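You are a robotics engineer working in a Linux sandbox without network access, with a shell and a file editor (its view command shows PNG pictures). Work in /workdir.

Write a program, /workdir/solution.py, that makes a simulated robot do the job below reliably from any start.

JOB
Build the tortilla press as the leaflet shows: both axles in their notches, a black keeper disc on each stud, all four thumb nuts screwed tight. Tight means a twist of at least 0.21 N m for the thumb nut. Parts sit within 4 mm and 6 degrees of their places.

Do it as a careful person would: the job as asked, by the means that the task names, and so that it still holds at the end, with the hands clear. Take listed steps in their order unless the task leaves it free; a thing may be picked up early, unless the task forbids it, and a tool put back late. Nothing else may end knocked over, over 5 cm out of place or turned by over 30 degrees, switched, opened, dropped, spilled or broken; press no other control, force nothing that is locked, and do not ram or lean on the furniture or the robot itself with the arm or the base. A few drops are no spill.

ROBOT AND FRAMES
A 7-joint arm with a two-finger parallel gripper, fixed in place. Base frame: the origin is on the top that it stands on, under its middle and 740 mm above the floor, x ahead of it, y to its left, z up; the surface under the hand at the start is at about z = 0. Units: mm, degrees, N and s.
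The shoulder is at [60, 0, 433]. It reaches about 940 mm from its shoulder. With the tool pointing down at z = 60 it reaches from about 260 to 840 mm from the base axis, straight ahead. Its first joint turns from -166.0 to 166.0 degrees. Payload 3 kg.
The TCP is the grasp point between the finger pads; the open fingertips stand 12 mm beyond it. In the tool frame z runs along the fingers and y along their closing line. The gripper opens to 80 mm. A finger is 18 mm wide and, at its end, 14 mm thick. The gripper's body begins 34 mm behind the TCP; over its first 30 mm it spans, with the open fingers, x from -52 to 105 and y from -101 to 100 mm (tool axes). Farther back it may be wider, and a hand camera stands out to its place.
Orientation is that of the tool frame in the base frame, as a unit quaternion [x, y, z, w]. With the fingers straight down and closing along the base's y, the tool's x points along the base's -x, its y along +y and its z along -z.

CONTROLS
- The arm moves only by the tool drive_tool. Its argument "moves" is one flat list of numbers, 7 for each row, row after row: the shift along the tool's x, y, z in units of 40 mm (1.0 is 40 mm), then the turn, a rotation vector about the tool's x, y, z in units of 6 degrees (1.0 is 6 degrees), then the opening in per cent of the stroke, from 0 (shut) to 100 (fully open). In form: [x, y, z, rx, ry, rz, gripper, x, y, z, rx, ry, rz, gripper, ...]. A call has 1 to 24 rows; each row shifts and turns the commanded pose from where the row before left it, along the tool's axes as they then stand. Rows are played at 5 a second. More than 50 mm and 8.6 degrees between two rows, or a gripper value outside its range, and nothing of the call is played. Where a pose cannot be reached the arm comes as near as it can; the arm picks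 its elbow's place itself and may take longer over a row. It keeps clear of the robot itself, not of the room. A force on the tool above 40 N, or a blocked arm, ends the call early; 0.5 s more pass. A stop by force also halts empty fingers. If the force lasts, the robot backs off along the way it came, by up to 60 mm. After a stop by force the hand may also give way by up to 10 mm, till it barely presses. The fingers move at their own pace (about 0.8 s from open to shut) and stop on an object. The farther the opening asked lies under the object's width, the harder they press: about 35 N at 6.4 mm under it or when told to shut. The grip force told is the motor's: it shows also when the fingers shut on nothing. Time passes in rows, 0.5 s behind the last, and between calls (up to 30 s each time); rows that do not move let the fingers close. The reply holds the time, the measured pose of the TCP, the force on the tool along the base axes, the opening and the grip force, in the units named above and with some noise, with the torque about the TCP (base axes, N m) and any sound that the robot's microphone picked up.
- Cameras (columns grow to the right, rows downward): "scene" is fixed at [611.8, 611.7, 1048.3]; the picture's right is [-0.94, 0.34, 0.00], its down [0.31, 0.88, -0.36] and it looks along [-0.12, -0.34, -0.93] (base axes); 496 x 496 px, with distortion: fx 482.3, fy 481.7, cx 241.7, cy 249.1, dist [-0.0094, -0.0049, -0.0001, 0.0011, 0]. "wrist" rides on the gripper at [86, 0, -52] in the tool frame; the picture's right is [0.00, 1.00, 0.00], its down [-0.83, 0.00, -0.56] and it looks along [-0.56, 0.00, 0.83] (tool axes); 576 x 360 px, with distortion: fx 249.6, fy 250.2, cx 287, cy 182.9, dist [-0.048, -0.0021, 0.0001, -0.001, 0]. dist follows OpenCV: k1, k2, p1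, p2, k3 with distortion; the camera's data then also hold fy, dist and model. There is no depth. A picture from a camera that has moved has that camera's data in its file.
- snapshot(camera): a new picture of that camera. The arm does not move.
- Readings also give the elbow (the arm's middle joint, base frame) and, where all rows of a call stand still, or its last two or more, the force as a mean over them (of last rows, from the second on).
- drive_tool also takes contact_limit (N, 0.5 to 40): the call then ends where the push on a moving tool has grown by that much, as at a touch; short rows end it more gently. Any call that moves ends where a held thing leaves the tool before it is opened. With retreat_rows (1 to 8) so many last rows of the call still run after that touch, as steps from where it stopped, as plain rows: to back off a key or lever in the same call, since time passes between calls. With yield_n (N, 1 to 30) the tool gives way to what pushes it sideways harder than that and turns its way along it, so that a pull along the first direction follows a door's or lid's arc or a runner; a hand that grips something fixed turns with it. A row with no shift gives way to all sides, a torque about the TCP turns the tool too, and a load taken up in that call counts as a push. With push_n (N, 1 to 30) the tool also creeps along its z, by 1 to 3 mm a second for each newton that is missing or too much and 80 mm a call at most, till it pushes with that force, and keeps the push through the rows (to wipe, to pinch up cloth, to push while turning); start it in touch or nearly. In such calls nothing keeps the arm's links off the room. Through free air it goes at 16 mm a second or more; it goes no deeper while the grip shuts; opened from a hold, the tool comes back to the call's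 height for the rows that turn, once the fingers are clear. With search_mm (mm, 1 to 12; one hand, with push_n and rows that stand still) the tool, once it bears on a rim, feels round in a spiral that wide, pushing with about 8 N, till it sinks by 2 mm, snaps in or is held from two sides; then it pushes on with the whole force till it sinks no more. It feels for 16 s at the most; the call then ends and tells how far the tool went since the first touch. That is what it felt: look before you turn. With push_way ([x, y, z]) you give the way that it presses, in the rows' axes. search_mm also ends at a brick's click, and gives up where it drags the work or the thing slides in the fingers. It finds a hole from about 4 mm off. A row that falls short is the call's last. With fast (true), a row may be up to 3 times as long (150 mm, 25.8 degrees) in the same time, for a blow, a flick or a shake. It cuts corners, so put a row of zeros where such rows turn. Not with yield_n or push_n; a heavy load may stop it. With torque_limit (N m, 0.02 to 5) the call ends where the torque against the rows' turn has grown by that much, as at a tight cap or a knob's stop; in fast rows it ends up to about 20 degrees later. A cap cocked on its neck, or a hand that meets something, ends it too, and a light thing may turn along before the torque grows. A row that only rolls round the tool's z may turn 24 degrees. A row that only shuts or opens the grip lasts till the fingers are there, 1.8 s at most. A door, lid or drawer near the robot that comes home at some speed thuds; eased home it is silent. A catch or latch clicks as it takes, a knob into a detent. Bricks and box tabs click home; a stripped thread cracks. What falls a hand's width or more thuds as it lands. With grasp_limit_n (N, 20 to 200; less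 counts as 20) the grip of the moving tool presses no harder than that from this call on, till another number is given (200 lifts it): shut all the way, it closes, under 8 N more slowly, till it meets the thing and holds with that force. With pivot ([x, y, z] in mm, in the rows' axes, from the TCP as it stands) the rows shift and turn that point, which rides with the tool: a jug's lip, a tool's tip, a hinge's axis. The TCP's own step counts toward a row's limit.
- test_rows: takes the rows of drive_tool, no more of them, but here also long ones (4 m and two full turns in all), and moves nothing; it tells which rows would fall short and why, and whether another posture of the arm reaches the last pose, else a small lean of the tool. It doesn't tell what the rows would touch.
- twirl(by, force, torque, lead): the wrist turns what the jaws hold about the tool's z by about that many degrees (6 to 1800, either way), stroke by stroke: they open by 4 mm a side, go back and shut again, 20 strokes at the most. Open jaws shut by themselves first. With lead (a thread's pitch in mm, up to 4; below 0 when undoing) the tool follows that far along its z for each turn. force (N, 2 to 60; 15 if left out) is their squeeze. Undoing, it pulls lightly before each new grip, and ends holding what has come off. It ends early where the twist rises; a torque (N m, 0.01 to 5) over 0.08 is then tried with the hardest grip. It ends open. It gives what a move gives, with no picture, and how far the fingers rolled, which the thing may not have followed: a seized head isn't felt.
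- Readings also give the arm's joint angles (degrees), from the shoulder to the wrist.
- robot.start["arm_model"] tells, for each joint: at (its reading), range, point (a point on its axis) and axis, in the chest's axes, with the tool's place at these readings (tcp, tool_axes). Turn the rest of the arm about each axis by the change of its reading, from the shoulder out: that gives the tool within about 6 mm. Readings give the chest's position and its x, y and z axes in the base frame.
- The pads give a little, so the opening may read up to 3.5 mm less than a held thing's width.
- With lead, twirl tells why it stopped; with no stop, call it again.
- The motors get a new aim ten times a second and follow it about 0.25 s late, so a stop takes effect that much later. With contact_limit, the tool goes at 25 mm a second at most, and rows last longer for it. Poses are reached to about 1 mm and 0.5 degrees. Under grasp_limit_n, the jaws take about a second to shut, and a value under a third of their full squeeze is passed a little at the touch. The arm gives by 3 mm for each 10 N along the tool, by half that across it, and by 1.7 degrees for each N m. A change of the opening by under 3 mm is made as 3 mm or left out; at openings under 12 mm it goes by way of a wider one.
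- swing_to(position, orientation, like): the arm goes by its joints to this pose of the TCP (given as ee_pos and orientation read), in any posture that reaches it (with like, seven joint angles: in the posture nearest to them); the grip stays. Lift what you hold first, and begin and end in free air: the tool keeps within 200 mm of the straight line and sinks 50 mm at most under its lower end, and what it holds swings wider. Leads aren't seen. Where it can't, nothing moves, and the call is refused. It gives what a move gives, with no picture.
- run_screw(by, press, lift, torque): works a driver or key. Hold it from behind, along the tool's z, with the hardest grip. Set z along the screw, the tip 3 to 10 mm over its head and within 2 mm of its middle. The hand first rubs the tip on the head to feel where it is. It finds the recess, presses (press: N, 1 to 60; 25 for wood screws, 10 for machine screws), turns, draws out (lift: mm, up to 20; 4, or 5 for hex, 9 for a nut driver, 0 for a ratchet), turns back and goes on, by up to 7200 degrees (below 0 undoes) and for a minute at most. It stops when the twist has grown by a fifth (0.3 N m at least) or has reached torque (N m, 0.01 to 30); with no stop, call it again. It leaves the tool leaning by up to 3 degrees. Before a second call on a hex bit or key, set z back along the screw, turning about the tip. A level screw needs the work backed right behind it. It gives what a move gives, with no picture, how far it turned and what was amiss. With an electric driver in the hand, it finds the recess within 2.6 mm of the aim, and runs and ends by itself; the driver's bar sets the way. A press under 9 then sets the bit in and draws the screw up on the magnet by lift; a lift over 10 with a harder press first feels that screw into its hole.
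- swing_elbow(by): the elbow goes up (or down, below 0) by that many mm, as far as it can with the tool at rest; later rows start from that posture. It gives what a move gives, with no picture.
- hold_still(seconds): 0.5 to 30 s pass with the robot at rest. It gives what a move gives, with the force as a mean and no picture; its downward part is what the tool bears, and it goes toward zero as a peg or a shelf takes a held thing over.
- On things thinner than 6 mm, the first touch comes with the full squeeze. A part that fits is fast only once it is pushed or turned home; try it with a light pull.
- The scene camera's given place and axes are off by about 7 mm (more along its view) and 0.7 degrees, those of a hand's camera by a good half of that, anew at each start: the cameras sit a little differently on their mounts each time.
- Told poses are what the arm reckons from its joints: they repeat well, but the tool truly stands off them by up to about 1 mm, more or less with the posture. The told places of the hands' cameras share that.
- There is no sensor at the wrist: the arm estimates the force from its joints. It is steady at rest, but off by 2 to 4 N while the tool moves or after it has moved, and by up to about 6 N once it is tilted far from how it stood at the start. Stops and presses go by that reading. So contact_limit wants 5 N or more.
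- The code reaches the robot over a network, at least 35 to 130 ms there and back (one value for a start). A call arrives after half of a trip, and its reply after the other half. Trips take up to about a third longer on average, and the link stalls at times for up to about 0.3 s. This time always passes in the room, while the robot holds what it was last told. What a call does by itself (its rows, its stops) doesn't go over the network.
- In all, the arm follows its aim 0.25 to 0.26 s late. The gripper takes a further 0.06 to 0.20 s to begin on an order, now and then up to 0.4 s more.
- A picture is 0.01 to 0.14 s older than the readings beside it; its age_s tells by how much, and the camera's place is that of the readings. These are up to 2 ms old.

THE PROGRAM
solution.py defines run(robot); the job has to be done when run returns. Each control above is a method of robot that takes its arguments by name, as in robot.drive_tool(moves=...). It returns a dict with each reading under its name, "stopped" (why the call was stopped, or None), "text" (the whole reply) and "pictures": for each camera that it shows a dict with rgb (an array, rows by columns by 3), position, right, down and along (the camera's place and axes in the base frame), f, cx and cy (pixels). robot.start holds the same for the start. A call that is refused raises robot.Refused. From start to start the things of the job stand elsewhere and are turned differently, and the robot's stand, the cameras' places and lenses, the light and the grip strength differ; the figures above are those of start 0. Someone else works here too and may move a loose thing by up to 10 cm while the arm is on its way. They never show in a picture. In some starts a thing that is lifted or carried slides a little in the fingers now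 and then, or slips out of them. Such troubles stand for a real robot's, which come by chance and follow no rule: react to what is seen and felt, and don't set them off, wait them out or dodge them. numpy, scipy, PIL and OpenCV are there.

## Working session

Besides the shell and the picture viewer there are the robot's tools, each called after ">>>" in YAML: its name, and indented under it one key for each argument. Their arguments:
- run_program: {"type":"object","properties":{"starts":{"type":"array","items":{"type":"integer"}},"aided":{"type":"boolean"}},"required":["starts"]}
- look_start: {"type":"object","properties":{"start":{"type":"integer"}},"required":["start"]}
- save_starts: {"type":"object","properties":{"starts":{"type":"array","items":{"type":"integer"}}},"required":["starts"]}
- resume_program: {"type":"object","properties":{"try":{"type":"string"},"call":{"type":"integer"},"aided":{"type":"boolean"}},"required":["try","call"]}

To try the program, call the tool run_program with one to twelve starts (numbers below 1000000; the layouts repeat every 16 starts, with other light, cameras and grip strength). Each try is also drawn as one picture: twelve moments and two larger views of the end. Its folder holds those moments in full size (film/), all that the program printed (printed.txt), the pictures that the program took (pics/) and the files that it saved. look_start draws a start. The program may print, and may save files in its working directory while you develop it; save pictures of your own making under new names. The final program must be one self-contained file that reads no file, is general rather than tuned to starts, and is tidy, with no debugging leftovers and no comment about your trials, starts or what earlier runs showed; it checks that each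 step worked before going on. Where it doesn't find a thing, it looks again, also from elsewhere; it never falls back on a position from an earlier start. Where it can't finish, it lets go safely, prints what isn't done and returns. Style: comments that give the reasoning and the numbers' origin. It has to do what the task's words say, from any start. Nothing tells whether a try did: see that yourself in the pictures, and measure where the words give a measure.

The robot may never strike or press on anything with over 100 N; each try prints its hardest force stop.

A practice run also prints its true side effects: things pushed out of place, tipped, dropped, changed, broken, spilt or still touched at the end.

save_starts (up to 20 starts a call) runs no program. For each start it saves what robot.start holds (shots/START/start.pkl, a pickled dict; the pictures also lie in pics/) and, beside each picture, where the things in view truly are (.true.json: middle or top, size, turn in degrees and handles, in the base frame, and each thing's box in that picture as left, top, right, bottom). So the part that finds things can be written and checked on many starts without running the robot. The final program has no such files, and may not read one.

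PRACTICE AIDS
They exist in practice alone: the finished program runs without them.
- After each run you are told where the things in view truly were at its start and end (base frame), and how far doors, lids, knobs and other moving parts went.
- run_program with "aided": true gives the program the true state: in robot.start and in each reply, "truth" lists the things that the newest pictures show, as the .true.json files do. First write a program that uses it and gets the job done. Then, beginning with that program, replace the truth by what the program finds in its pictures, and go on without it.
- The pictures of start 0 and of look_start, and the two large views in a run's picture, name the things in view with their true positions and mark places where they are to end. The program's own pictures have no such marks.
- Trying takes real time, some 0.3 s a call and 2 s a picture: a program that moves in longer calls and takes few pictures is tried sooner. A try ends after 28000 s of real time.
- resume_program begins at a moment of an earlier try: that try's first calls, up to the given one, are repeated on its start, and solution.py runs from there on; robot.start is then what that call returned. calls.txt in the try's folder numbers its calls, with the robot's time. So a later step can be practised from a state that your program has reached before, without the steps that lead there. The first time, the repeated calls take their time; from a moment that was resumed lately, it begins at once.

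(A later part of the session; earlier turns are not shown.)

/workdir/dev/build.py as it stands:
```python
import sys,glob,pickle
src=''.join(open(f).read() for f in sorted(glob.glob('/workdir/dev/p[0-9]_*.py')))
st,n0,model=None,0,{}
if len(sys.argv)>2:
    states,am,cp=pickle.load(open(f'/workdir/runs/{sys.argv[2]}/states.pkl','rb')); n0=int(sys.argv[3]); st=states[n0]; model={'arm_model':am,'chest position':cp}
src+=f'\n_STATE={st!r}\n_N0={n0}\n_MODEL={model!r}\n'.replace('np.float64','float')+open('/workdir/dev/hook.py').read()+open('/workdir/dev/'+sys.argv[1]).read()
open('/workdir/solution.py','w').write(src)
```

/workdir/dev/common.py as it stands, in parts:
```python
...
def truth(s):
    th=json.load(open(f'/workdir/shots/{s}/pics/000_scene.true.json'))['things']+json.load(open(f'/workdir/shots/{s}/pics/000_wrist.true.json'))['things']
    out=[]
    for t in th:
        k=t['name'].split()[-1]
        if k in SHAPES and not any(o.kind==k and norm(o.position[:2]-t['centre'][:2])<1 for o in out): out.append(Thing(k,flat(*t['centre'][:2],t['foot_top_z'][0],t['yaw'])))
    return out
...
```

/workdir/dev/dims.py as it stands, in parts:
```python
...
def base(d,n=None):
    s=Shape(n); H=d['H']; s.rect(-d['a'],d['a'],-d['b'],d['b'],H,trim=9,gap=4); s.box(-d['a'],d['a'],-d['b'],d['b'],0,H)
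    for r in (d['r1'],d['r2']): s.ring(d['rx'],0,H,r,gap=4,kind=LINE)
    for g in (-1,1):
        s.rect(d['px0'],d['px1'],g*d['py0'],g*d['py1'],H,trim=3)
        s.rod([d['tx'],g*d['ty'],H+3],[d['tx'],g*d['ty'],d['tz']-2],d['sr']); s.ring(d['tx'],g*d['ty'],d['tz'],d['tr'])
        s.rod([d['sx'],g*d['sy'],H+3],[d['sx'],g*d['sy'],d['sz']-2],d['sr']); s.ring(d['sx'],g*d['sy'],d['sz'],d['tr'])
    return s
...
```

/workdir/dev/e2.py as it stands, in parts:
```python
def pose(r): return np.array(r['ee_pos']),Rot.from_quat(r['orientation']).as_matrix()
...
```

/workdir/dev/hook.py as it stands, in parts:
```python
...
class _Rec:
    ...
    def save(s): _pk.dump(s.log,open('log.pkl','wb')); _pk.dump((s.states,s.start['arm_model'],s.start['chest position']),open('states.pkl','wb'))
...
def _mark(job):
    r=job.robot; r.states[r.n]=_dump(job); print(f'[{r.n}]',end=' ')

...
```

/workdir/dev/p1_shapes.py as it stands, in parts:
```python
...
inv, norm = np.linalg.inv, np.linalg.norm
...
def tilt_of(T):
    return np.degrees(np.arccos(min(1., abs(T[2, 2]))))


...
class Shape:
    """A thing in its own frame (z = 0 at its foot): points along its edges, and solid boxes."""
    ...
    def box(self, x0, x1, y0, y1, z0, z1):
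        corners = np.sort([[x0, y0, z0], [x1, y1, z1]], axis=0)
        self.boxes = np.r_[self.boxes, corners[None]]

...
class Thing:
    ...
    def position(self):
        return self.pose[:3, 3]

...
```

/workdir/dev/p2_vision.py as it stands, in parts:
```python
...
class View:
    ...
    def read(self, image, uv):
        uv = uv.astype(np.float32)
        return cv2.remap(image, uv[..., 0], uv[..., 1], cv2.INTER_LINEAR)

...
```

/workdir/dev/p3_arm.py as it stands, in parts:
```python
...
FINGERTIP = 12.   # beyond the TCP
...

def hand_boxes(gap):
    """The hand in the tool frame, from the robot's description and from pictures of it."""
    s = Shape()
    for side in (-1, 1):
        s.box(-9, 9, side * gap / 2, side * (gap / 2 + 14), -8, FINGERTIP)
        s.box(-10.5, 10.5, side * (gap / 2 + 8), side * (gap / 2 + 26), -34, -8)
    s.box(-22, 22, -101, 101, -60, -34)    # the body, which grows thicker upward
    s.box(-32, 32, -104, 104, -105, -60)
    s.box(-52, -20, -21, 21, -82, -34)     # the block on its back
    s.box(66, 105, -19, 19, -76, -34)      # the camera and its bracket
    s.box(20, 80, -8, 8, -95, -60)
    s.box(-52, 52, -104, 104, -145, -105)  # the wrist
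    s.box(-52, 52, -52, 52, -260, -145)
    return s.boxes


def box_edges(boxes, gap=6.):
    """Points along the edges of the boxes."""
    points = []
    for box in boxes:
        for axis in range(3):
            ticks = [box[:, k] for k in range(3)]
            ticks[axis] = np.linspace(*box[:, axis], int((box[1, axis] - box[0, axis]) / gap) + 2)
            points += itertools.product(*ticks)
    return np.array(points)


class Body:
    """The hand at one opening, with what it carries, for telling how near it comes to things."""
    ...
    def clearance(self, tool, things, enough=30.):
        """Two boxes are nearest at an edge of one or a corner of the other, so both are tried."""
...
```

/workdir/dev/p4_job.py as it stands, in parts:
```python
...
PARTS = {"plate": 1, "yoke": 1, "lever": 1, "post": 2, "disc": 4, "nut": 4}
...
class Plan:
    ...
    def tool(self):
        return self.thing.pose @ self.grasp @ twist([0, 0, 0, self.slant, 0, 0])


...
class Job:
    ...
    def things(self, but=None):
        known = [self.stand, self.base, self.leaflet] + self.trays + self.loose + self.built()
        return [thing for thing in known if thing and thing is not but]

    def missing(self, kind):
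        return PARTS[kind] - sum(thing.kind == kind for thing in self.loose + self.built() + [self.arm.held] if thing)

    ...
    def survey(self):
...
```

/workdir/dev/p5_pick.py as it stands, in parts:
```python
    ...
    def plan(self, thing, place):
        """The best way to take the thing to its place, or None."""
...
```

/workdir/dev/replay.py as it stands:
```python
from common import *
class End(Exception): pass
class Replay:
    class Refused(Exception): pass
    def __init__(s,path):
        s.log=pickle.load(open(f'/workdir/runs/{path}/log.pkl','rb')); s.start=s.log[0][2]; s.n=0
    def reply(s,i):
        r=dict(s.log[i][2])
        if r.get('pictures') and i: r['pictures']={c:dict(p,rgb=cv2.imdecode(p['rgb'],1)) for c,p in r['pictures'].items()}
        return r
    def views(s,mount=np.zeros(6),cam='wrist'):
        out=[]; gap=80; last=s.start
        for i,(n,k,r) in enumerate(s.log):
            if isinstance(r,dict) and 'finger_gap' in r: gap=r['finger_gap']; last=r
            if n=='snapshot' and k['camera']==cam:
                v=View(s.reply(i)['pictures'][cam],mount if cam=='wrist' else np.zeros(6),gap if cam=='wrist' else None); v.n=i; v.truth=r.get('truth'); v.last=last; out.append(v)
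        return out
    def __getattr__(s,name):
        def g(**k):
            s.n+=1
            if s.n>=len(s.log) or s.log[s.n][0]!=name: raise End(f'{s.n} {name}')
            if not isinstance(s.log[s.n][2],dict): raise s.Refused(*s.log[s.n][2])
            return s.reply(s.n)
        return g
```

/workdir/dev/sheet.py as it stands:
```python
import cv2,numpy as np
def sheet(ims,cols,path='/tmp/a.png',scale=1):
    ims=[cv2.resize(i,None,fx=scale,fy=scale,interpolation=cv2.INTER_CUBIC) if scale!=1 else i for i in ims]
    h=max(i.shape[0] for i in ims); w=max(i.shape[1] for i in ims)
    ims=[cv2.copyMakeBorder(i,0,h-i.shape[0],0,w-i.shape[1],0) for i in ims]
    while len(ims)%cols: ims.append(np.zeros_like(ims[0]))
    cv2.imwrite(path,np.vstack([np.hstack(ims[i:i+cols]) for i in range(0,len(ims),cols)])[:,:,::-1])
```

```bash
cd /workdir/dev; python - <<'E'
s=open('p3_arm.py').read()
a=s.index("def hand_boxes"); b=s.index("def box_edges")
s=s[:a]+'''def hand_boxes(gap):
    """The hand in the tool frame: the robot's description, refined by touching it on a stud."""
    s = Shape()
    for side in (-1, 1):
        s.box(-9, 9, side * gap / 2, side * (gap / 2 + 14), -8, FINGERTIP)
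        s.box(-10.5, 10.5, side * (gap / 2 + 8), side * (gap / 2 + 26), -34, -8)
    s.box(-21, 21, -101, 101, -60, -34)    # the body, which grows thicker upward
    s.box(-24, 24, -103, 103, -90, -60)
    s.box(-32, 32, -104, 104, -105, -90)
    s.box(-52, -20, -20, 20, -85, -43)     # the block on its back
    for x0, x1, z in ((86, 105, -48), (76, 86, -53), (66, 76, -59), (20, 66, -68)):
        s.box(x0, x1, -18, 18, -100, z)    # the slanting camera and its bracket
    s.box(-52, 52, -104, 104, -145, -105)  # the wrist
    s.box(-52, 52, -52, 52, -260, -145)
    return s.boxes


'''+s[b:]
open('p3_arm.py','w').write(s)
E
cat > f1.py <<'E'
from common import *
class R: pass
def fakejob(s):
    r=R(); r.start=pickle.load(open(f'/workdir/shots/{s}/start.pkl','rb')); job=Job(r)
    for t in truth(s):
        if t.kind=='base': job.base=t
        elif t.kind=='leaflet': job.leaflet=t
        elif t.kind=='tray': job.trays.append(t)
        else: job.loose.append(t)
    return job
if __name__=='__main__':
  for s in map(int,sys.argv[1:]):
    job=fakejob(s); out=[]; t0=time.time()
    for place in job.places:
        cands=[t for t in job.loose if t.kind==place.kind]
        plans=[p for t in cands for p in [job.plan(t,place)] if p]
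        if not plans:
            out.append(f'**{place.kind} none {[t.position.round().astype(int).tolist() for t in cands]}**')
            if cands: job.loose.remove(cands[0])
        else:
            p=min(plans,key=lambda p:p.cost); job.loose.remove(p.thing)
            c=Body(p.opening).clearance(p.tool(),job.things())
            out.append(f'{place.kind}{p.cost:.0f}'+(f'(c{c:.0f})' if c<6 else '')+(f't{tilt_of(p.grasp):.0f}' if tilt_of(p.grasp)>1 else '')+(f's{p.slant}' if p.slant else ''))
        place.thing=Thing(place.kind,job.base.pose@place.poses[0])
    print(s,'leaflet' if job.leaflet else 'NOLEAF',len(job.trays),' '.join(out),'%.0fs'%(time.time()-t0),flush=True)
E
(python f1.py 0 1 2 3 4 5 6 7 > /tmp/o1 &  python f1.py 8 9 10 11 12 13 14 15 > /tmp/o2; wait); cat /tmp/o1 /tmp/o2
```

```text
0 NOLEAF 1 yoke8 plate8s15 post3 post3 lever7 disc4 disc4 disc2 disc7 nut8 nut8 nut8 nut8 7s
1 NOLEAF 1 yoke27(c2)t10 plate10t20 post3 post4 lever1 disc4 disc4 disc2 disc8t10 nut8 nut9 nut15(c6) nut17(c4) 9s
2 leaflet 1 yoke8 plate21t10s25 post3 post5 lever7 disc4 disc4 disc3 disc3 nut8 nut8 nut9 nut23(c2) 10s
3 NOLEAF 1 yoke7 plate18t20s25 post6t10 post3 lever7 disc4 disc4 disc3 **disc none [[342, 439, 4]]** nut8 nut8 nut9 nut16(c5) 11s
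4 NOLEAF 1 yoke7 plate8s10 post3 post8t10 lever7 disc4 disc4 disc2 disc2 nut8 nut9 nut14 **nut none [[341, 270, 0]]** 8s
5 leaflet 0 yoke6 plate18t20s25 post3 post7t10 lever7 disc4 disc4 disc7t10 disc7t10 nut8 nut8 nut8 nut10 11s
6 leaflet 1 yoke18(c3) plate13s25 post3 post7t10 lever7 disc4 disc4 disc2 disc2 nut8 nut8 nut8 nut33(c4)t30 7s
7 NOLEAF 1 yoke6 plate8t20 post7 post9t20 lever1 disc4 disc4 disc2 disc7t10 nut8 nut8 nut9 nut13t10 9s
8 leaflet 1 yoke7 plate11s15 post4 post8t10 lever6 disc5 disc5 disc3 disc3 nut8 nut8 nut8 nut12 7s
9 NOLEAF 1 **yoke none [[887, 168, 4]]** plate10s20 post3 post4 lever7 disc4 disc4 disc2 disc34(c1)t30 nut8 nut8 nut13t10 nut23(c2) 12s
10 NOLEAF 1 **yoke none [[854, 252, 4]]** plate12t20s-5 post3 post7t20 lever1 disc4 disc4 disc3 disc11(c5) nut8 nut8 nut8 nut13t10 9s
11 leaflet 0 yoke20(c4)t10 plate18t20s25 post7 post29(c1) lever1 disc4 disc4 disc2 disc16(c5)t10 nut8 nut8 nut11 nut16t10 15s
12 leaflet 1 **yoke none [[517, 186, 0]]** plate11t20 post4 post29(c1) lever7 disc4 disc4 disc12t10 disc17(c2) nut8 nut8 nut8 nut13t10 13s
13 NOLEAF 1 yoke13t20 plate5s10 post3 post3 lever7 disc4 disc4 disc3 disc9t10 nut8 nut8 nut13t10 nut16(c5) 11s
14 leaflet 1 yoke8 plate18t20s-25 post4 post10t20 lever8t30 disc5 disc5 disc3 disc3 nut8 nut8 nut8 nut9 10s
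15 NOLEAF 1 yoke12 plate6t20 post3 post3 lever7 disc4 disc4 disc2 disc3 nut8 nut9 nut13t10 nut20(c5)t10 9s
```

```bash
cd /workdir/dev; cat > e3.py <<'E'
def run(robot):
    rec=_Rec(robot)
    try:
        job=Job(rec); job.survey(); _mark(job)
        print('mount',np.round(job.arm.mount,1).tolist(),'missing',{k:job.missing(k) for k in PARTS if job.missing(k)},'trays',len(job.trays),'leaflet',job.leaflet and round(job.leaflet.score,2))
    finally: rec.save()
E
python build.py e3.py
```

```text
(no output)
```

>>> run_program:
  starts: [1,2,3,4,5,6,7,8]
  aided: true

```text
start 1: the program ran to its end; ended at 64 s after 32 calls; force stops 0; side effects: none; picture: runs/017_start1/film.png
truly, at the start (base frame, mm): press base middle [521.0, 381.0, 59.0], turned 179.0 degrees; hinge yoke middle [840.0, 261.0, 17.0], turned -90.0 degrees; top plate middle [786.0, 412.0, 26.0], turned 99.0 degrees; lever post middle [481.0, 241.0, 32.0], turned -99.0 degrees; lever post middle [295.0, 281.0, 36.0], turned 45.0 degrees; press lever middle [120.0, 378.0, 15.0], turned -90.0 degrees; keeper disc middle [442.0, 527.0, 5.0], turned -130.0 degrees; keeper disc middle [250.0, 346.0, 9.0], turned -180.0 degrees; keeper disc middle [23.0, 449.0, 5.0], turned -150.0 degrees; keeper disc middle [263.0, 414.0, 9.0], turned 57.0 degrees; thumb nut middle [595.0, 524.0, 8.0], turned -53.0 degrees; thumb nut middle [514.0, 543.0, 8.0], turned -78.0 degrees; thumb nut middle [288.0, 552.0, 8.0], turned -77.0 degrees; thumb nut middle [180.0, 381.0, 12.0], turned -180.0 degrees; small parts tray middle [220.0, 376.0, 5.0], turned -180.0 degrees
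truly, at the end (base frame, mm): press base middle [521.0, 381.0, 59.0], turned 179.0 degrees; hinge yoke middle [840.0, 261.0, 17.0], turned -90.0 degrees; top plate middle [786.0, 412.0, 26.0], turned 99.0 degrees; lever post middle [481.0, 241.0, 32.0], turned -99.0 degrees; lever post middle [295.0, 281.0, 36.0], turned 45.0 degrees; press lever middle [120.0, 378.0, 15.0], turned -90.0 degrees; keeper disc middle [442.0, 527.0, 5.0], turned -130.0 degrees; keeper disc middle [250.0, 346.0, 9.0], turned -180.0 degrees; keeper disc middle [23.0, 449.0, 5.0], turned -150.0 degrees; keeper disc middle [263.0, 414.0, 9.0], turned 57.0 degrees; thumb nut middle [595.0, 524.0, 8.0], turned -53.0 degrees; thumb nut middle [514.0, 543.0, 8.0], turned -78.0 degrees; thumb nut middle [288.0, 552.0, 8.0], turned -77.0 degrees; thumb nut middle [180.0, 381.0, 12.0], turned -180.0 degrees; large parts tray middle [839.0, 376.0, 5.0], turned -180.0 degrees; tortilla press leaflet middle [559.0, 57.0, 133.0], turned 172.0 degrees
[32] mount [-3.1, 2.0, 8.9, 0.3, -0.0, -0.3] missing {} trays 3 leaflet 0.96

start 2: the program ran to its end; ended at 58 s after 29 calls; force stops 0; side effects: none; picture: runs/017_start2/film.png
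truly, at the start (base frame, mm): press base middle [529.0, 271.0, 59.0], turned -177.0 degrees; hinge yoke middle [854.0, 155.0, 17.0], turned -93.0 degrees; top plate middle [863.0, 315.0, 26.0], turned 177.0 degrees; lever post middle [510.0, 123.0, 32.0], turned 90.0 degrees; lever post middle [4.0, 354.0, 32.0], turned -166.0 degrees; press lever middle [120.0, 278.0, 15.0], turned -90.0 degrees; keeper disc middle [339.0, 293.0, 9.0], turned 63.0 degrees; keeper disc middle [250.0, 246.0, 9.0], turned 180.0 degrees; keeper disc middle [340.0, 364.0, 9.0], turned -53.0 degrees; keeper disc middle [250.0, 318.0, 9.0], turned 180.0 degrees; thumb nut middle [338.0, 463.0, 8.0], turned -31.0 degrees; thumb nut middle [454.0, 425.0, 8.0], turned 53.0 degrees; thumb nut middle [377.0, 98.0, 8.0], turned -168.0 degrees; thumb nut middle [180.0, 281.0, 12.0], turned 180.0 degrees; tortilla press leaflet middle [493.0, -49.0, 133.0], turned 175.0 degrees; small parts tray middle [220.0, 276.0, 5.0], turned -180.0 degrees
truly, at the end (base frame, mm): press base middle [529.0, 271.0, 59.0], turned -177.0 degrees; hinge yoke middle [854.0, 155.0, 17.0], turned -93.0 degrees; top plate middle [863.0, 315.0, 26.0], turned 177.0 degrees; lever post middle [510.0, 123.0, 32.0], turned 90.0 degrees; lever post middle [4.0, 354.0, 32.0], turned -166.0 degrees; press lever middle [120.0, 278.0, 15.0], turned -90.0 degrees; keeper disc middle [339.0, 293.0, 9.0], turned 63.0 degrees; keeper disc middle [250.0, 246.0, 9.0], turned 180.0 degrees; keeper disc middle [340.0, 364.0, 9.0], turned -53.0 degrees; keeper disc middle [250.0, 318.0, 9.0], turned 180.0 degrees; thumb nut middle [338.0, 463.0, 8.0], turned -31.0 degrees; thumb nut middle [454.0, 425.0, 8.0], turned 53.0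 degrees; thumb nut middle [377.0, 98.0, 8.0], turned -168.0 degrees; thumb nut middle [180.0, 281.0, 12.0], turned 180.0 degrees; large parts tray middle [860.0, 270.0, 5.0], turned 177.0 degrees
[29] mount [-1.6, 0.4, -5.6, 0.1, 0.0, 0.1] missing {'nut': 1} trays 2 leaflet 0.95

start 3: the program ran to its end; ended at 63 s after 29 calls; force stops 0; side effects: none; picture: runs/017_start3/film.png
truly, at the start (base frame, mm): press base middle [536.0, 328.0, 59.0], turned 180.0 degrees; hinge yoke middle [836.0, 209.0, 17.0], turned -89.0 degrees; top plate middle [834.0, 369.0, 26.0], turned -179.0 degrees; lever post middle [579.0, 191.0, 32.0], turned 146.0 degrees; lever post middle [235.0, 241.0, 36.0], turned -83.0 degrees; press lever middle [118.0, 325.0, 15.0], turned -90.0 degrees; keeper disc middle [296.0, 506.0, 5.0], turned -154.0 degrees; keeper disc middle [248.0, 294.0, 9.0], turned -180.0 degrees; keeper disc middle [342.0, 439.0, 9.0], turned -4.0 degrees; keeper disc middle [248.0, 366.0, 9.0], turned -180.0 degrees; thumb nut middle [405.0, 485.0, 8.0], turned 7.0 degrees; thumb nut middle [500.0, 486.0, 8.0], turned -76.0 degrees; thumb nut middle [151.0, 493.0, 9.0], turned 120.0 degrees; thumb nut middle [178.0, 328.0, 12.0], turned -180.0 degrees; small parts tray middle [218.0, 323.0, 5.0], turned -180.0 degrees
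truly, at the end (base frame, mm): press base middle [536.0, 328.0, 59.0], turned 180.0 degrees; hinge yoke middle [836.0, 209.0, 17.0], turned -89.0 degrees; top plate middle [834.0, 369.0, 26.0], turned -179.0 degrees; lever post middle [579.0, 191.0, 32.0], turned 146.0 degrees; lever post middle [235.0, 241.0, 36.0], turned -83.0 degrees; press lever middle [118.0, 325.0, 15.0], turned -90.0 degrees; keeper disc middle [296.0, 506.0, 5.0], turned -154.0 degrees; keeper disc middle [248.0, 294.0, 9.0], turned -180.0 degrees; keeper disc middle [342.0, 439.0, 9.0], turned -4.0 degrees; keeper disc middle [248.0, 366.0, 9.0], turned -180.0 degrees; thumb nut middle [405.0, 485.0, 8.0], turned 7.0 degrees; thumb nut middle [500.0, 486.0, 8.0], turned -76.0 degrees; thumb nut middle [151.0, 493.0, 9.0], turned 120.0 degrees; thumb nut middle [178.0, 328.0, 12.0], turned -180.0 degrees; large parts tray middle [834.0, 324.0, 5.0], turned -179.0 degrees; tortilla press leaflet middle [472.0, 21.0, 133.0], turned -173.0 degrees
[29] mount [-0.7, 2.3, 5.1, -0.1, 0.0, -0.3] missing {'nut': 1} trays 2 leaflet 0.92

start 4: the program crashed; ended at 33 s after 15 calls; force stops 0; side effects: none; picture: runs/017_start4/film.png
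truly, at the start (base frame, mm): press base middle [485.0, 335.0, 59.0], turned -179.0 degrees; hinge yoke middle [790.0, 211.0, 17.0], turned -90.0 degrees; top plate middle [790.0, 371.0, 26.0], turned 180.0 degrees; lever post middle [277.0, 105.0, 32.0], turned -44.0 degrees; lever post middle [246.0, 204.0, 36.0], turned 128.0 degrees; press lever middle [70.0, 328.0, 15.0], turned -90.0 degrees; keeper disc middle [276.0, 326.0, 9.0], turned -149.0 degrees; keeper disc middle [192.0, 304.0, 9.0], turned 127.0 degrees; keeper disc middle [427.0, 180.0, 5.0], turned 82.0 degrees; keeper disc middle [200.0, 368.0, 9.0], turned 180.0 degrees; thumb nut middle [341.0, 270.0, 8.0], turned 2.0 degrees; thumb nut middle [192.0, 473.0, 12.0], turned -160.0 degrees; thumb nut middle [246.0, 512.0, 8.0], turned -85.0 degrees; thumb nut middle [130.0, 331.0, 12.0], turned 180.0 degrees; small parts tray middle [170.0, 326.0, 5.0], turned -180.0 degrees
truly, at the end (base frame, mm): press base middle [485.0, 335.0, 59.0], turned -179.0 degrees; hinge yoke middle [790.0, 211.0, 17.0], turned -90.0 degrees; top plate middle [790.0, 371.0, 26.0], turned 180.0 degrees; lever post middle [277.0, 105.0, 32.0], turned -44.0 degrees; lever post middle [246.0, 204.0, 36.0], turned 128.0 degrees; press lever middle [70.0, 328.0, 15.0], turned -90.0 degrees; keeper disc middle [276.0, 326.0, 9.0], turned -149.0 degrees; keeper disc middle [192.0, 304.0, 9.0], turned 127.0 degrees; keeper disc middle [427.0, 180.0, 5.0], turned 82.0 degrees; keeper disc middle [200.0, 368.0, 9.0], turned 180.0 degrees; thumb nut middle [341.0, 270.0, 8.0], turned 2.0 degrees; thumb nut middle [192.0, 473.0, 12.0], turned -160.0 degrees; thumb nut middle [246.0, 512.0, 8.0], turned -85.0 degrees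; thumb nut middle [130.0, 331.0, 12.0], turned 180.0 degrees; tortilla press leaflet middle [531.0, 34.0, 133.0], turned 179.0 degrees; small parts tray middle [170.0, 326.0, 5.0], turned -180.0 degrees
Traceback (most recent call last):
  File "solution.py", line 1250, in run
    job=Job(rec); job.survey(); _mark(job)
                  ~~~~~~~~~~^^
  File "solution.py", line 1026, in survey
    views += [self.view_from(centre + [0, 0, BASE_TOP], 190, roll, tip)
              ~~~~~~~~~~~~~~^^^^^^^^^^^^^^^^^^^^^^^^^^^^^^^^^^^^^^^^^^^
  File "solution.py", line 987, in view_from
    self.arm.travel(self.arm.within_reach(tool), self.things())
    ~~~~~~~~~~~~~~~^^^^^^^^^^^^^^^^^^^^^^^^^^^^^^^^^^^^^^^^^^^^
  File "solution.py", line 840, in travel
    raise Trouble(f"the arm did not get there ({stopped})")
<run_path>.Trouble: the arm did not get there (None)

start 5: the program ran to its end; ended at 61 s after 29 calls; force stops 0; side effects: none; picture: runs/017_start5/film.png
truly, at the start (base frame, mm): press base middle [524.0, 278.0, 59.0], turned 179.0 degrees; hinge yoke middle [837.0, 153.0, 17.0], turned -89.0 degrees; top plate middle [859.0, 318.0, 26.0], turned -128.0 degrees; lever post middle [313.0, 195.0, 36.0], turned 60.0 degrees; lever post middle [220.0, 171.0, 36.0], turned -90.0 degrees; press lever middle [120.0, 278.0, 15.0], turned -90.0 degrees; keeper disc middle [511.0, 119.0, 5.0], turned -71.0 degrees; keeper disc middle [250.0, 246.0, 9.0], turned -180.0 degrees; keeper disc middle [498.0, 433.0, 5.0], turned -50.0 degrees; keeper disc middle [250.0, 318.0, 9.0], turned -180.0 degrees; thumb nut middle [627.0, 425.0, 8.0], turned 179.0 degrees; thumb nut middle [413.0, 443.0, 8.0], turned -38.0 degrees; thumb nut middle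 [323.0, 270.0, 12.0], turned -166.0 degrees; thumb nut middle [180.0, 281.0, 12.0], turned -180.0 degrees; tortilla press leaflet middle [540.0, -46.0, 133.0], turned -177.0 degrees
truly, at the end (base frame, mm): press base middle [524.0, 278.0, 59.0], turned 179.0 degrees; hinge yoke middle [837.0, 153.0, 17.0], turned -89.0 degrees; top plate middle [859.0, 318.0, 26.0], turned -128.0 degrees; lever post middle [313.0, 195.0, 36.0], turned 60.0 degrees; lever post middle [220.0, 171.0, 36.0], turned -90.0 degrees; press lever middle [120.0, 278.0, 15.0], turned -90.0 degrees; keeper disc middle [511.0, 119.0, 5.0], turned -71.0 degrees; keeper disc middle [250.0, 246.0, 9.0], turned -180.0 degrees; keeper disc middle [498.0, 433.0, 5.0], turned -50.0 degrees; keeper disc middle [250.0, 318.0, 9.0], turned -180.0 degrees; thumb nut middle [627.0, 425.0, 8.0], turned 179.0 degrees; thumb nut middle [413.0, 443.0, 8.0], turned -38.0 degrees; thumb nut middle [323.0, 270.0, 12.0], turned -166.0 degrees; thumb nut middle [180.0, 281.0, 12.0], turned -180.0 degrees; large parts tray middle [835.0, 268.0, 5.0], turned -179.0 degrees; tortilla press leaflet middle [540.0, -46.0, 133.0], turned -177.0 degrees
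[29] mount [-4.3, 1.1, -0.3, -0.2, 0.3, 0.1] missing {} trays 2 leaflet 0.95

start 6: the program ran to its end; ended at 60 s after 29 calls; force stops 0; side effects: none; picture: runs/017_start6/film.png
truly, at the start (base frame, mm): press base middle [480.0, 314.0, 59.0], turned -174.0 degrees; hinge yoke middle [798.0, 207.0, 17.0], turned -88.0 degrees; top plate middle [814.0, 371.0, 26.0], turned -122.0 degrees; lever post middle [226.0, 438.0, 36.0], turned 22.0 degrees; lever post middle [254.0, 271.0, 36.0], turned -8.0 degrees; press lever middle [70.0, 328.0, 15.0], turned -90.0 degrees; keeper disc middle [371.0, 474.0, 5.0], turned -23.0 degrees; keeper disc middle [200.0, 296.0, 9.0], turned 180.0 degrees; keeper disc middle [146.0, 418.0, 9.0], turned -176.0 degrees; keeper disc middle [200.0, 368.0, 9.0], turned 180.0 degrees; thumb nut middle [194.0, 217.0, 12.0], turned 129.0 degrees; thumb nut middle [433.0, 490.0, 8.0], turned 80.0 degrees; thumb nut middle [234.0, 515.0, 8.0], turned 6.0 degrees; thumb nut middle [130.0, 331.0, 12.0], turned 180.0 degrees; tortilla press leaflet middle [495.0, 5.0, 133.0], turned -174.0 degrees; large parts tray middle [794.0, 322.0, 5.0], turned -178.0 degrees
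truly, at the end (base frame, mm): press base middle [480.0, 314.0, 59.0], turned -174.0 degrees; hinge yoke middle [798.0, 207.0, 17.0], turned -88.0 degrees; top plate middle [814.0, 371.0, 26.0], turned -122.0 degrees; lever post middle [226.0, 438.0, 36.0], turned 22.0 degrees; lever post middle [254.0, 271.0, 36.0], turned -8.0 degrees; press lever middle [70.0, 328.0, 15.0], turned -90.0 degrees; keeper disc middle [371.0, 474.0, 5.0], turned -23.0 degrees; keeper disc middle [200.0, 296.0, 9.0], turned 180.0 degrees; keeper disc middle [146.0, 418.0, 9.0], turned -176.0 degrees; keeper disc middle [200.0, 368.0, 9.0], turned 180.0 degrees; thumb nut middle [194.0, 217.0, 12.0], turned 129.0 degrees; thumb nut middle [433.0, 490.0, 8.0], turned 80.0 degrees; thumb nut middle [234.0, 515.0, 8.0], turned 6.0 degrees; thumb nut middle [130.0, 331.0, 12.0], turned 180.0 degrees; large parts tray middle [794.0, 322.0, 5.0], turned -178.0 degrees; tortilla press leaflet middle [495.0, 5.0, 133.0], turned -174.0 degrees
[29] mount [-2.8, -1.7, 3.3, -0.1, -0.1, 0.1] missing {} trays 2 leaflet 0.95

start 7: the program ran to its end; ended at 60 s after 29 calls; force stops 0; side effects: none; picture: runs/017_start7/film.png
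truly, at the start (base frame, mm): press base middle [376.0, -430.0, 59.0], turned 90.0 degrees; hinge yoke middle [272.0, -729.0, 17.0], turned 174.0 degrees; top plate middle [428.0, -747.0, 26.0], turned 169.0 degrees; lever post middle [242.0, -215.0, 36.0], turned -114.0 degrees; lever post middle [334.0, -248.0, 36.0], turned -73.0 degrees; press lever middle [367.0, -24.0, 15.0], turned -179.0 degrees; keeper disc middle [562.0, -260.0, 5.0], turned 6.0 degrees; keeper disc middle [336.0, -154.0, 9.0], turned 91.0 degrees; keeper disc middle [531.0, -387.0, 5.0], turned 45.0 degrees; keeper disc middle [408.0, -154.0, 9.0], turned 91.0 degrees; thumb nut middle [239.0, -409.0, 8.0], turned 146.0 degrees; thumb nut middle [551.0, -482.0, 8.0], turned 81.0 degrees; thumb nut middle [549.0, -120.0, 8.0], turned -155.0 degrees; thumb nut middle [371.0, -84.0, 12.0], turned 91.0 degrees; small parts tray middle [366.0, -124.0, 5.0], turned 91.0 degrees
truly, at the end (base frame, mm): press base middle [376.0, -430.0, 59.0], turned 90.0 degrees; hinge yoke middle [272.0, -729.0, 17.0], turned 174.0 degrees; top plate middle [428.0, -747.0, 26.0], turned 169.0 degrees; lever post middle [242.0, -215.0, 36.0], turned -114.0 degrees; lever post middle [334.0, -248.0, 36.0], turned -73.0 degrees; press lever middle [367.0, -24.0, 15.0], turned -179.0 degrees; keeper disc middle [562.0, -260.0, 5.0], turned 6.0 degrees; keeper disc middle [336.0, -154.0, 9.0], turned 91.0 degrees; keeper disc middle [531.0, -387.0, 5.0], turned 45.0 degrees; keeper disc middle [408.0, -154.0, 9.0], turned 91.0 degrees; thumb nut middle [239.0, -409.0, 8.0], turned 146.0 degrees; thumb nut middle [551.0, -482.0, 8.0], turned 81.0 degrees; thumb nut middle [549.0, -120.0, 8.0], turned -155.0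 degrees; thumb nut middle [371.0, -84.0, 12.0], turned 91.0 degrees; large parts tray middle [387.0, -741.0, 5.0], turned 84.0 degrees; tortilla press leaflet middle [90.0, -389.0, 133.0], turned 90.0 degrees
[29] mount [-2.5, 3.0, -4.3, 0.2, 0.2, -0.2] missing {'nut': 1} trays 2 leaflet 0.92

start 8: the program ran to its end; ended at 59 s after 29 calls; force stops 0; side effects: none; picture: runs/017_start8/film.png
truly, at the start (base frame, mm): press base middle [519.0, 334.0, 59.0], turned 86.0 degrees; hinge yoke middle [780.0, 190.0, 17.0], turned 96.0 degrees; top plate middle [802.0, 365.0, 26.0], turned 180.0 degrees; lever post middle [375.0, 425.0, 32.0], turned 40.0 degrees; lever post middle [222.0, 220.0, 36.0], turned -26.0 degrees; press lever middle [70.0, 328.0, 15.0], turned -90.0 degrees; keeper disc middle [365.0, 315.0, 5.0], turned 122.0 degrees; keeper disc middle [200.0, 296.0, 9.0], turned -180.0 degrees; keeper disc middle [281.0, 324.0, 9.0], turned -150.0 degrees; keeper disc middle [200.0, 368.0, 9.0], turned -180.0 degrees; thumb nut middle [-42.0, 406.0, 8.0], turned 153.0 degrees; thumb nut middle [400.0, 515.0, 8.0], turned 109.0 degrees; thumb nut middle [179.0, 507.0, 8.0], turned 52.0 degrees; thumb nut middle [130.0, 331.0, 12.0], turned -180.0 degrees; tortilla press leaflet middle [454.0, 14.0, 133.0], turned -178.0 degrees; small parts tray middle [170.0, 326.0, 5.0], turned -180.0 degrees
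truly, at the end (base frame, mm): press base middle [519.0, 334.0, 59.0], turned 86.0 degrees; hinge yoke middle [780.0, 190.0, 17.0], turned 96.0 degrees; top plate middle [802.0, 365.0, 26.0], turned 180.0 degrees; lever post middle [375.0, 425.0, 32.0], turned 40.0 degrees; lever post middle [222.0, 220.0, 36.0], turned -26.0 degrees; press lever middle [70.0, 328.0, 15.0], turned -90.0 degrees; keeper disc middle [365.0, 315.0, 5.0], turned 122.0 degrees; keeper disc middle [200.0, 296.0, 9.0], turned -180.0 degrees; keeper disc middle [281.0, 324.0, 9.0], turned -150.0 degrees; keeper disc middle [200.0, 368.0, 9.0], turned -180.0 degrees; thumb nut middle [-42.0, 406.0, 8.0], turned 153.0 degrees; thumb nut middle [400.0, 515.0, 8.0], turned 109.0 degrees; thumb nut middle [179.0, 507.0, 8.0], turned 52.0 degrees; thumb nut middle [130.0, 331.0, 12.0], turned -180.0 degrees; large parts tray middle [802.0, 320.0, 5.0], turned 180.0 degrees; tortilla press leaflet middle [454.0, 14.0, 133.0], turned -178.0 degrees
[29] mount [-0.9, 1.7, -3.9, 0.3, 0.4, -0.3] missing {'nut': 2} trays 2 leaflet 0.94
```

```bash
cd /workdir/dev; cat > s5.py <<'E'
from replay import *
r=Replay('017_start4')
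for i in range(9,16):
    n,k,q=r.log[i]
    if n=='drive_tool': print(i,len(k['moves'])//7,q['ee_pos'],q['joint angles'],q['text'].split('chest axes')[1][60:300])
for s in (1,2,3,7,8):
    S=pickle.load(open(f'/workdir/runs/017_start{s}/states.pkl','rb'))[0]; st=list(S.values())[0]
    L=[Thing(t[0],np.array(t[1]),t[2]) for t in st['loose']+[st['base'],st['leaflet']]+st['trays']]; T=truth(s)
    print(s,'missing',[(t.kind,t.position.round().tolist()) for t in T if not any(l.kind==t.kind and norm(l.position-t.position)<8 for l in L)],'extra',[(l.kind,l.position.round().tolist(),round(l.score,2)) for l in L if not any(l.kind==t.kind and norm(l.position-t.position)<8 for t in T)])
E
python s5.py
```

```text
10 24 [481.5, 414.7, 340.1] [161.2, -33.1, -109.5, 113.6, -36.9, 59.8, 10.3] 
11 18 [422.1, 417.4, 340.1] [162.6, -18.4, -111.0, 123.4, -22.3, 51.6, 116.4] 
13 10 [477.3, 345.3, 221.4] [163.9, -32.2, -125.1, 126.5, -40.3, 41.5, 118.5] 
14 4 [477.3, 345.2, 222.4] [163.7, -32.1, -124.9, 126.5, -40.2, 41.6, 118.4] 
15 4 [477.8, 345.6, 224.4] [163.6, -31.7, -124.8, 126.7, -40.3, 41.4, 118.6] 
1 missing [] extra [('leaflet', [559.0, 57.0, 4.0], 0.96), ('tray', [839.0, 376.0, 0.0], 0.81), ('tray', [529.0, 438.0, -13.0], 0.63)]
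2 missing [('nut', [338.0, 463.0, 0.0])] extra [('tray', [860.0, 269.0, -1.0], 0.72)]
3 missing [('nut', [151.0, 493.0, -3.0])] extra [('leaflet', [469.0, 23.0, 3.0], 0.92), ('tray', [834.0, 324.0, 1.0], 0.87)]
7 missing [('nut', [549.0, -120.0, 0.0])] extra [('leaflet', [92.0, -389.0, 4.0], 0.92), ('tray', [387.0, -743.0, 0.0], 0.73)]
8 missing [('nut', [400.0, 515.0, 0.0]), ('nut', [179.0, 507.0, 0.0])] extra [('tray', [802.0, 320.0, -1.0], 0.75)]
```

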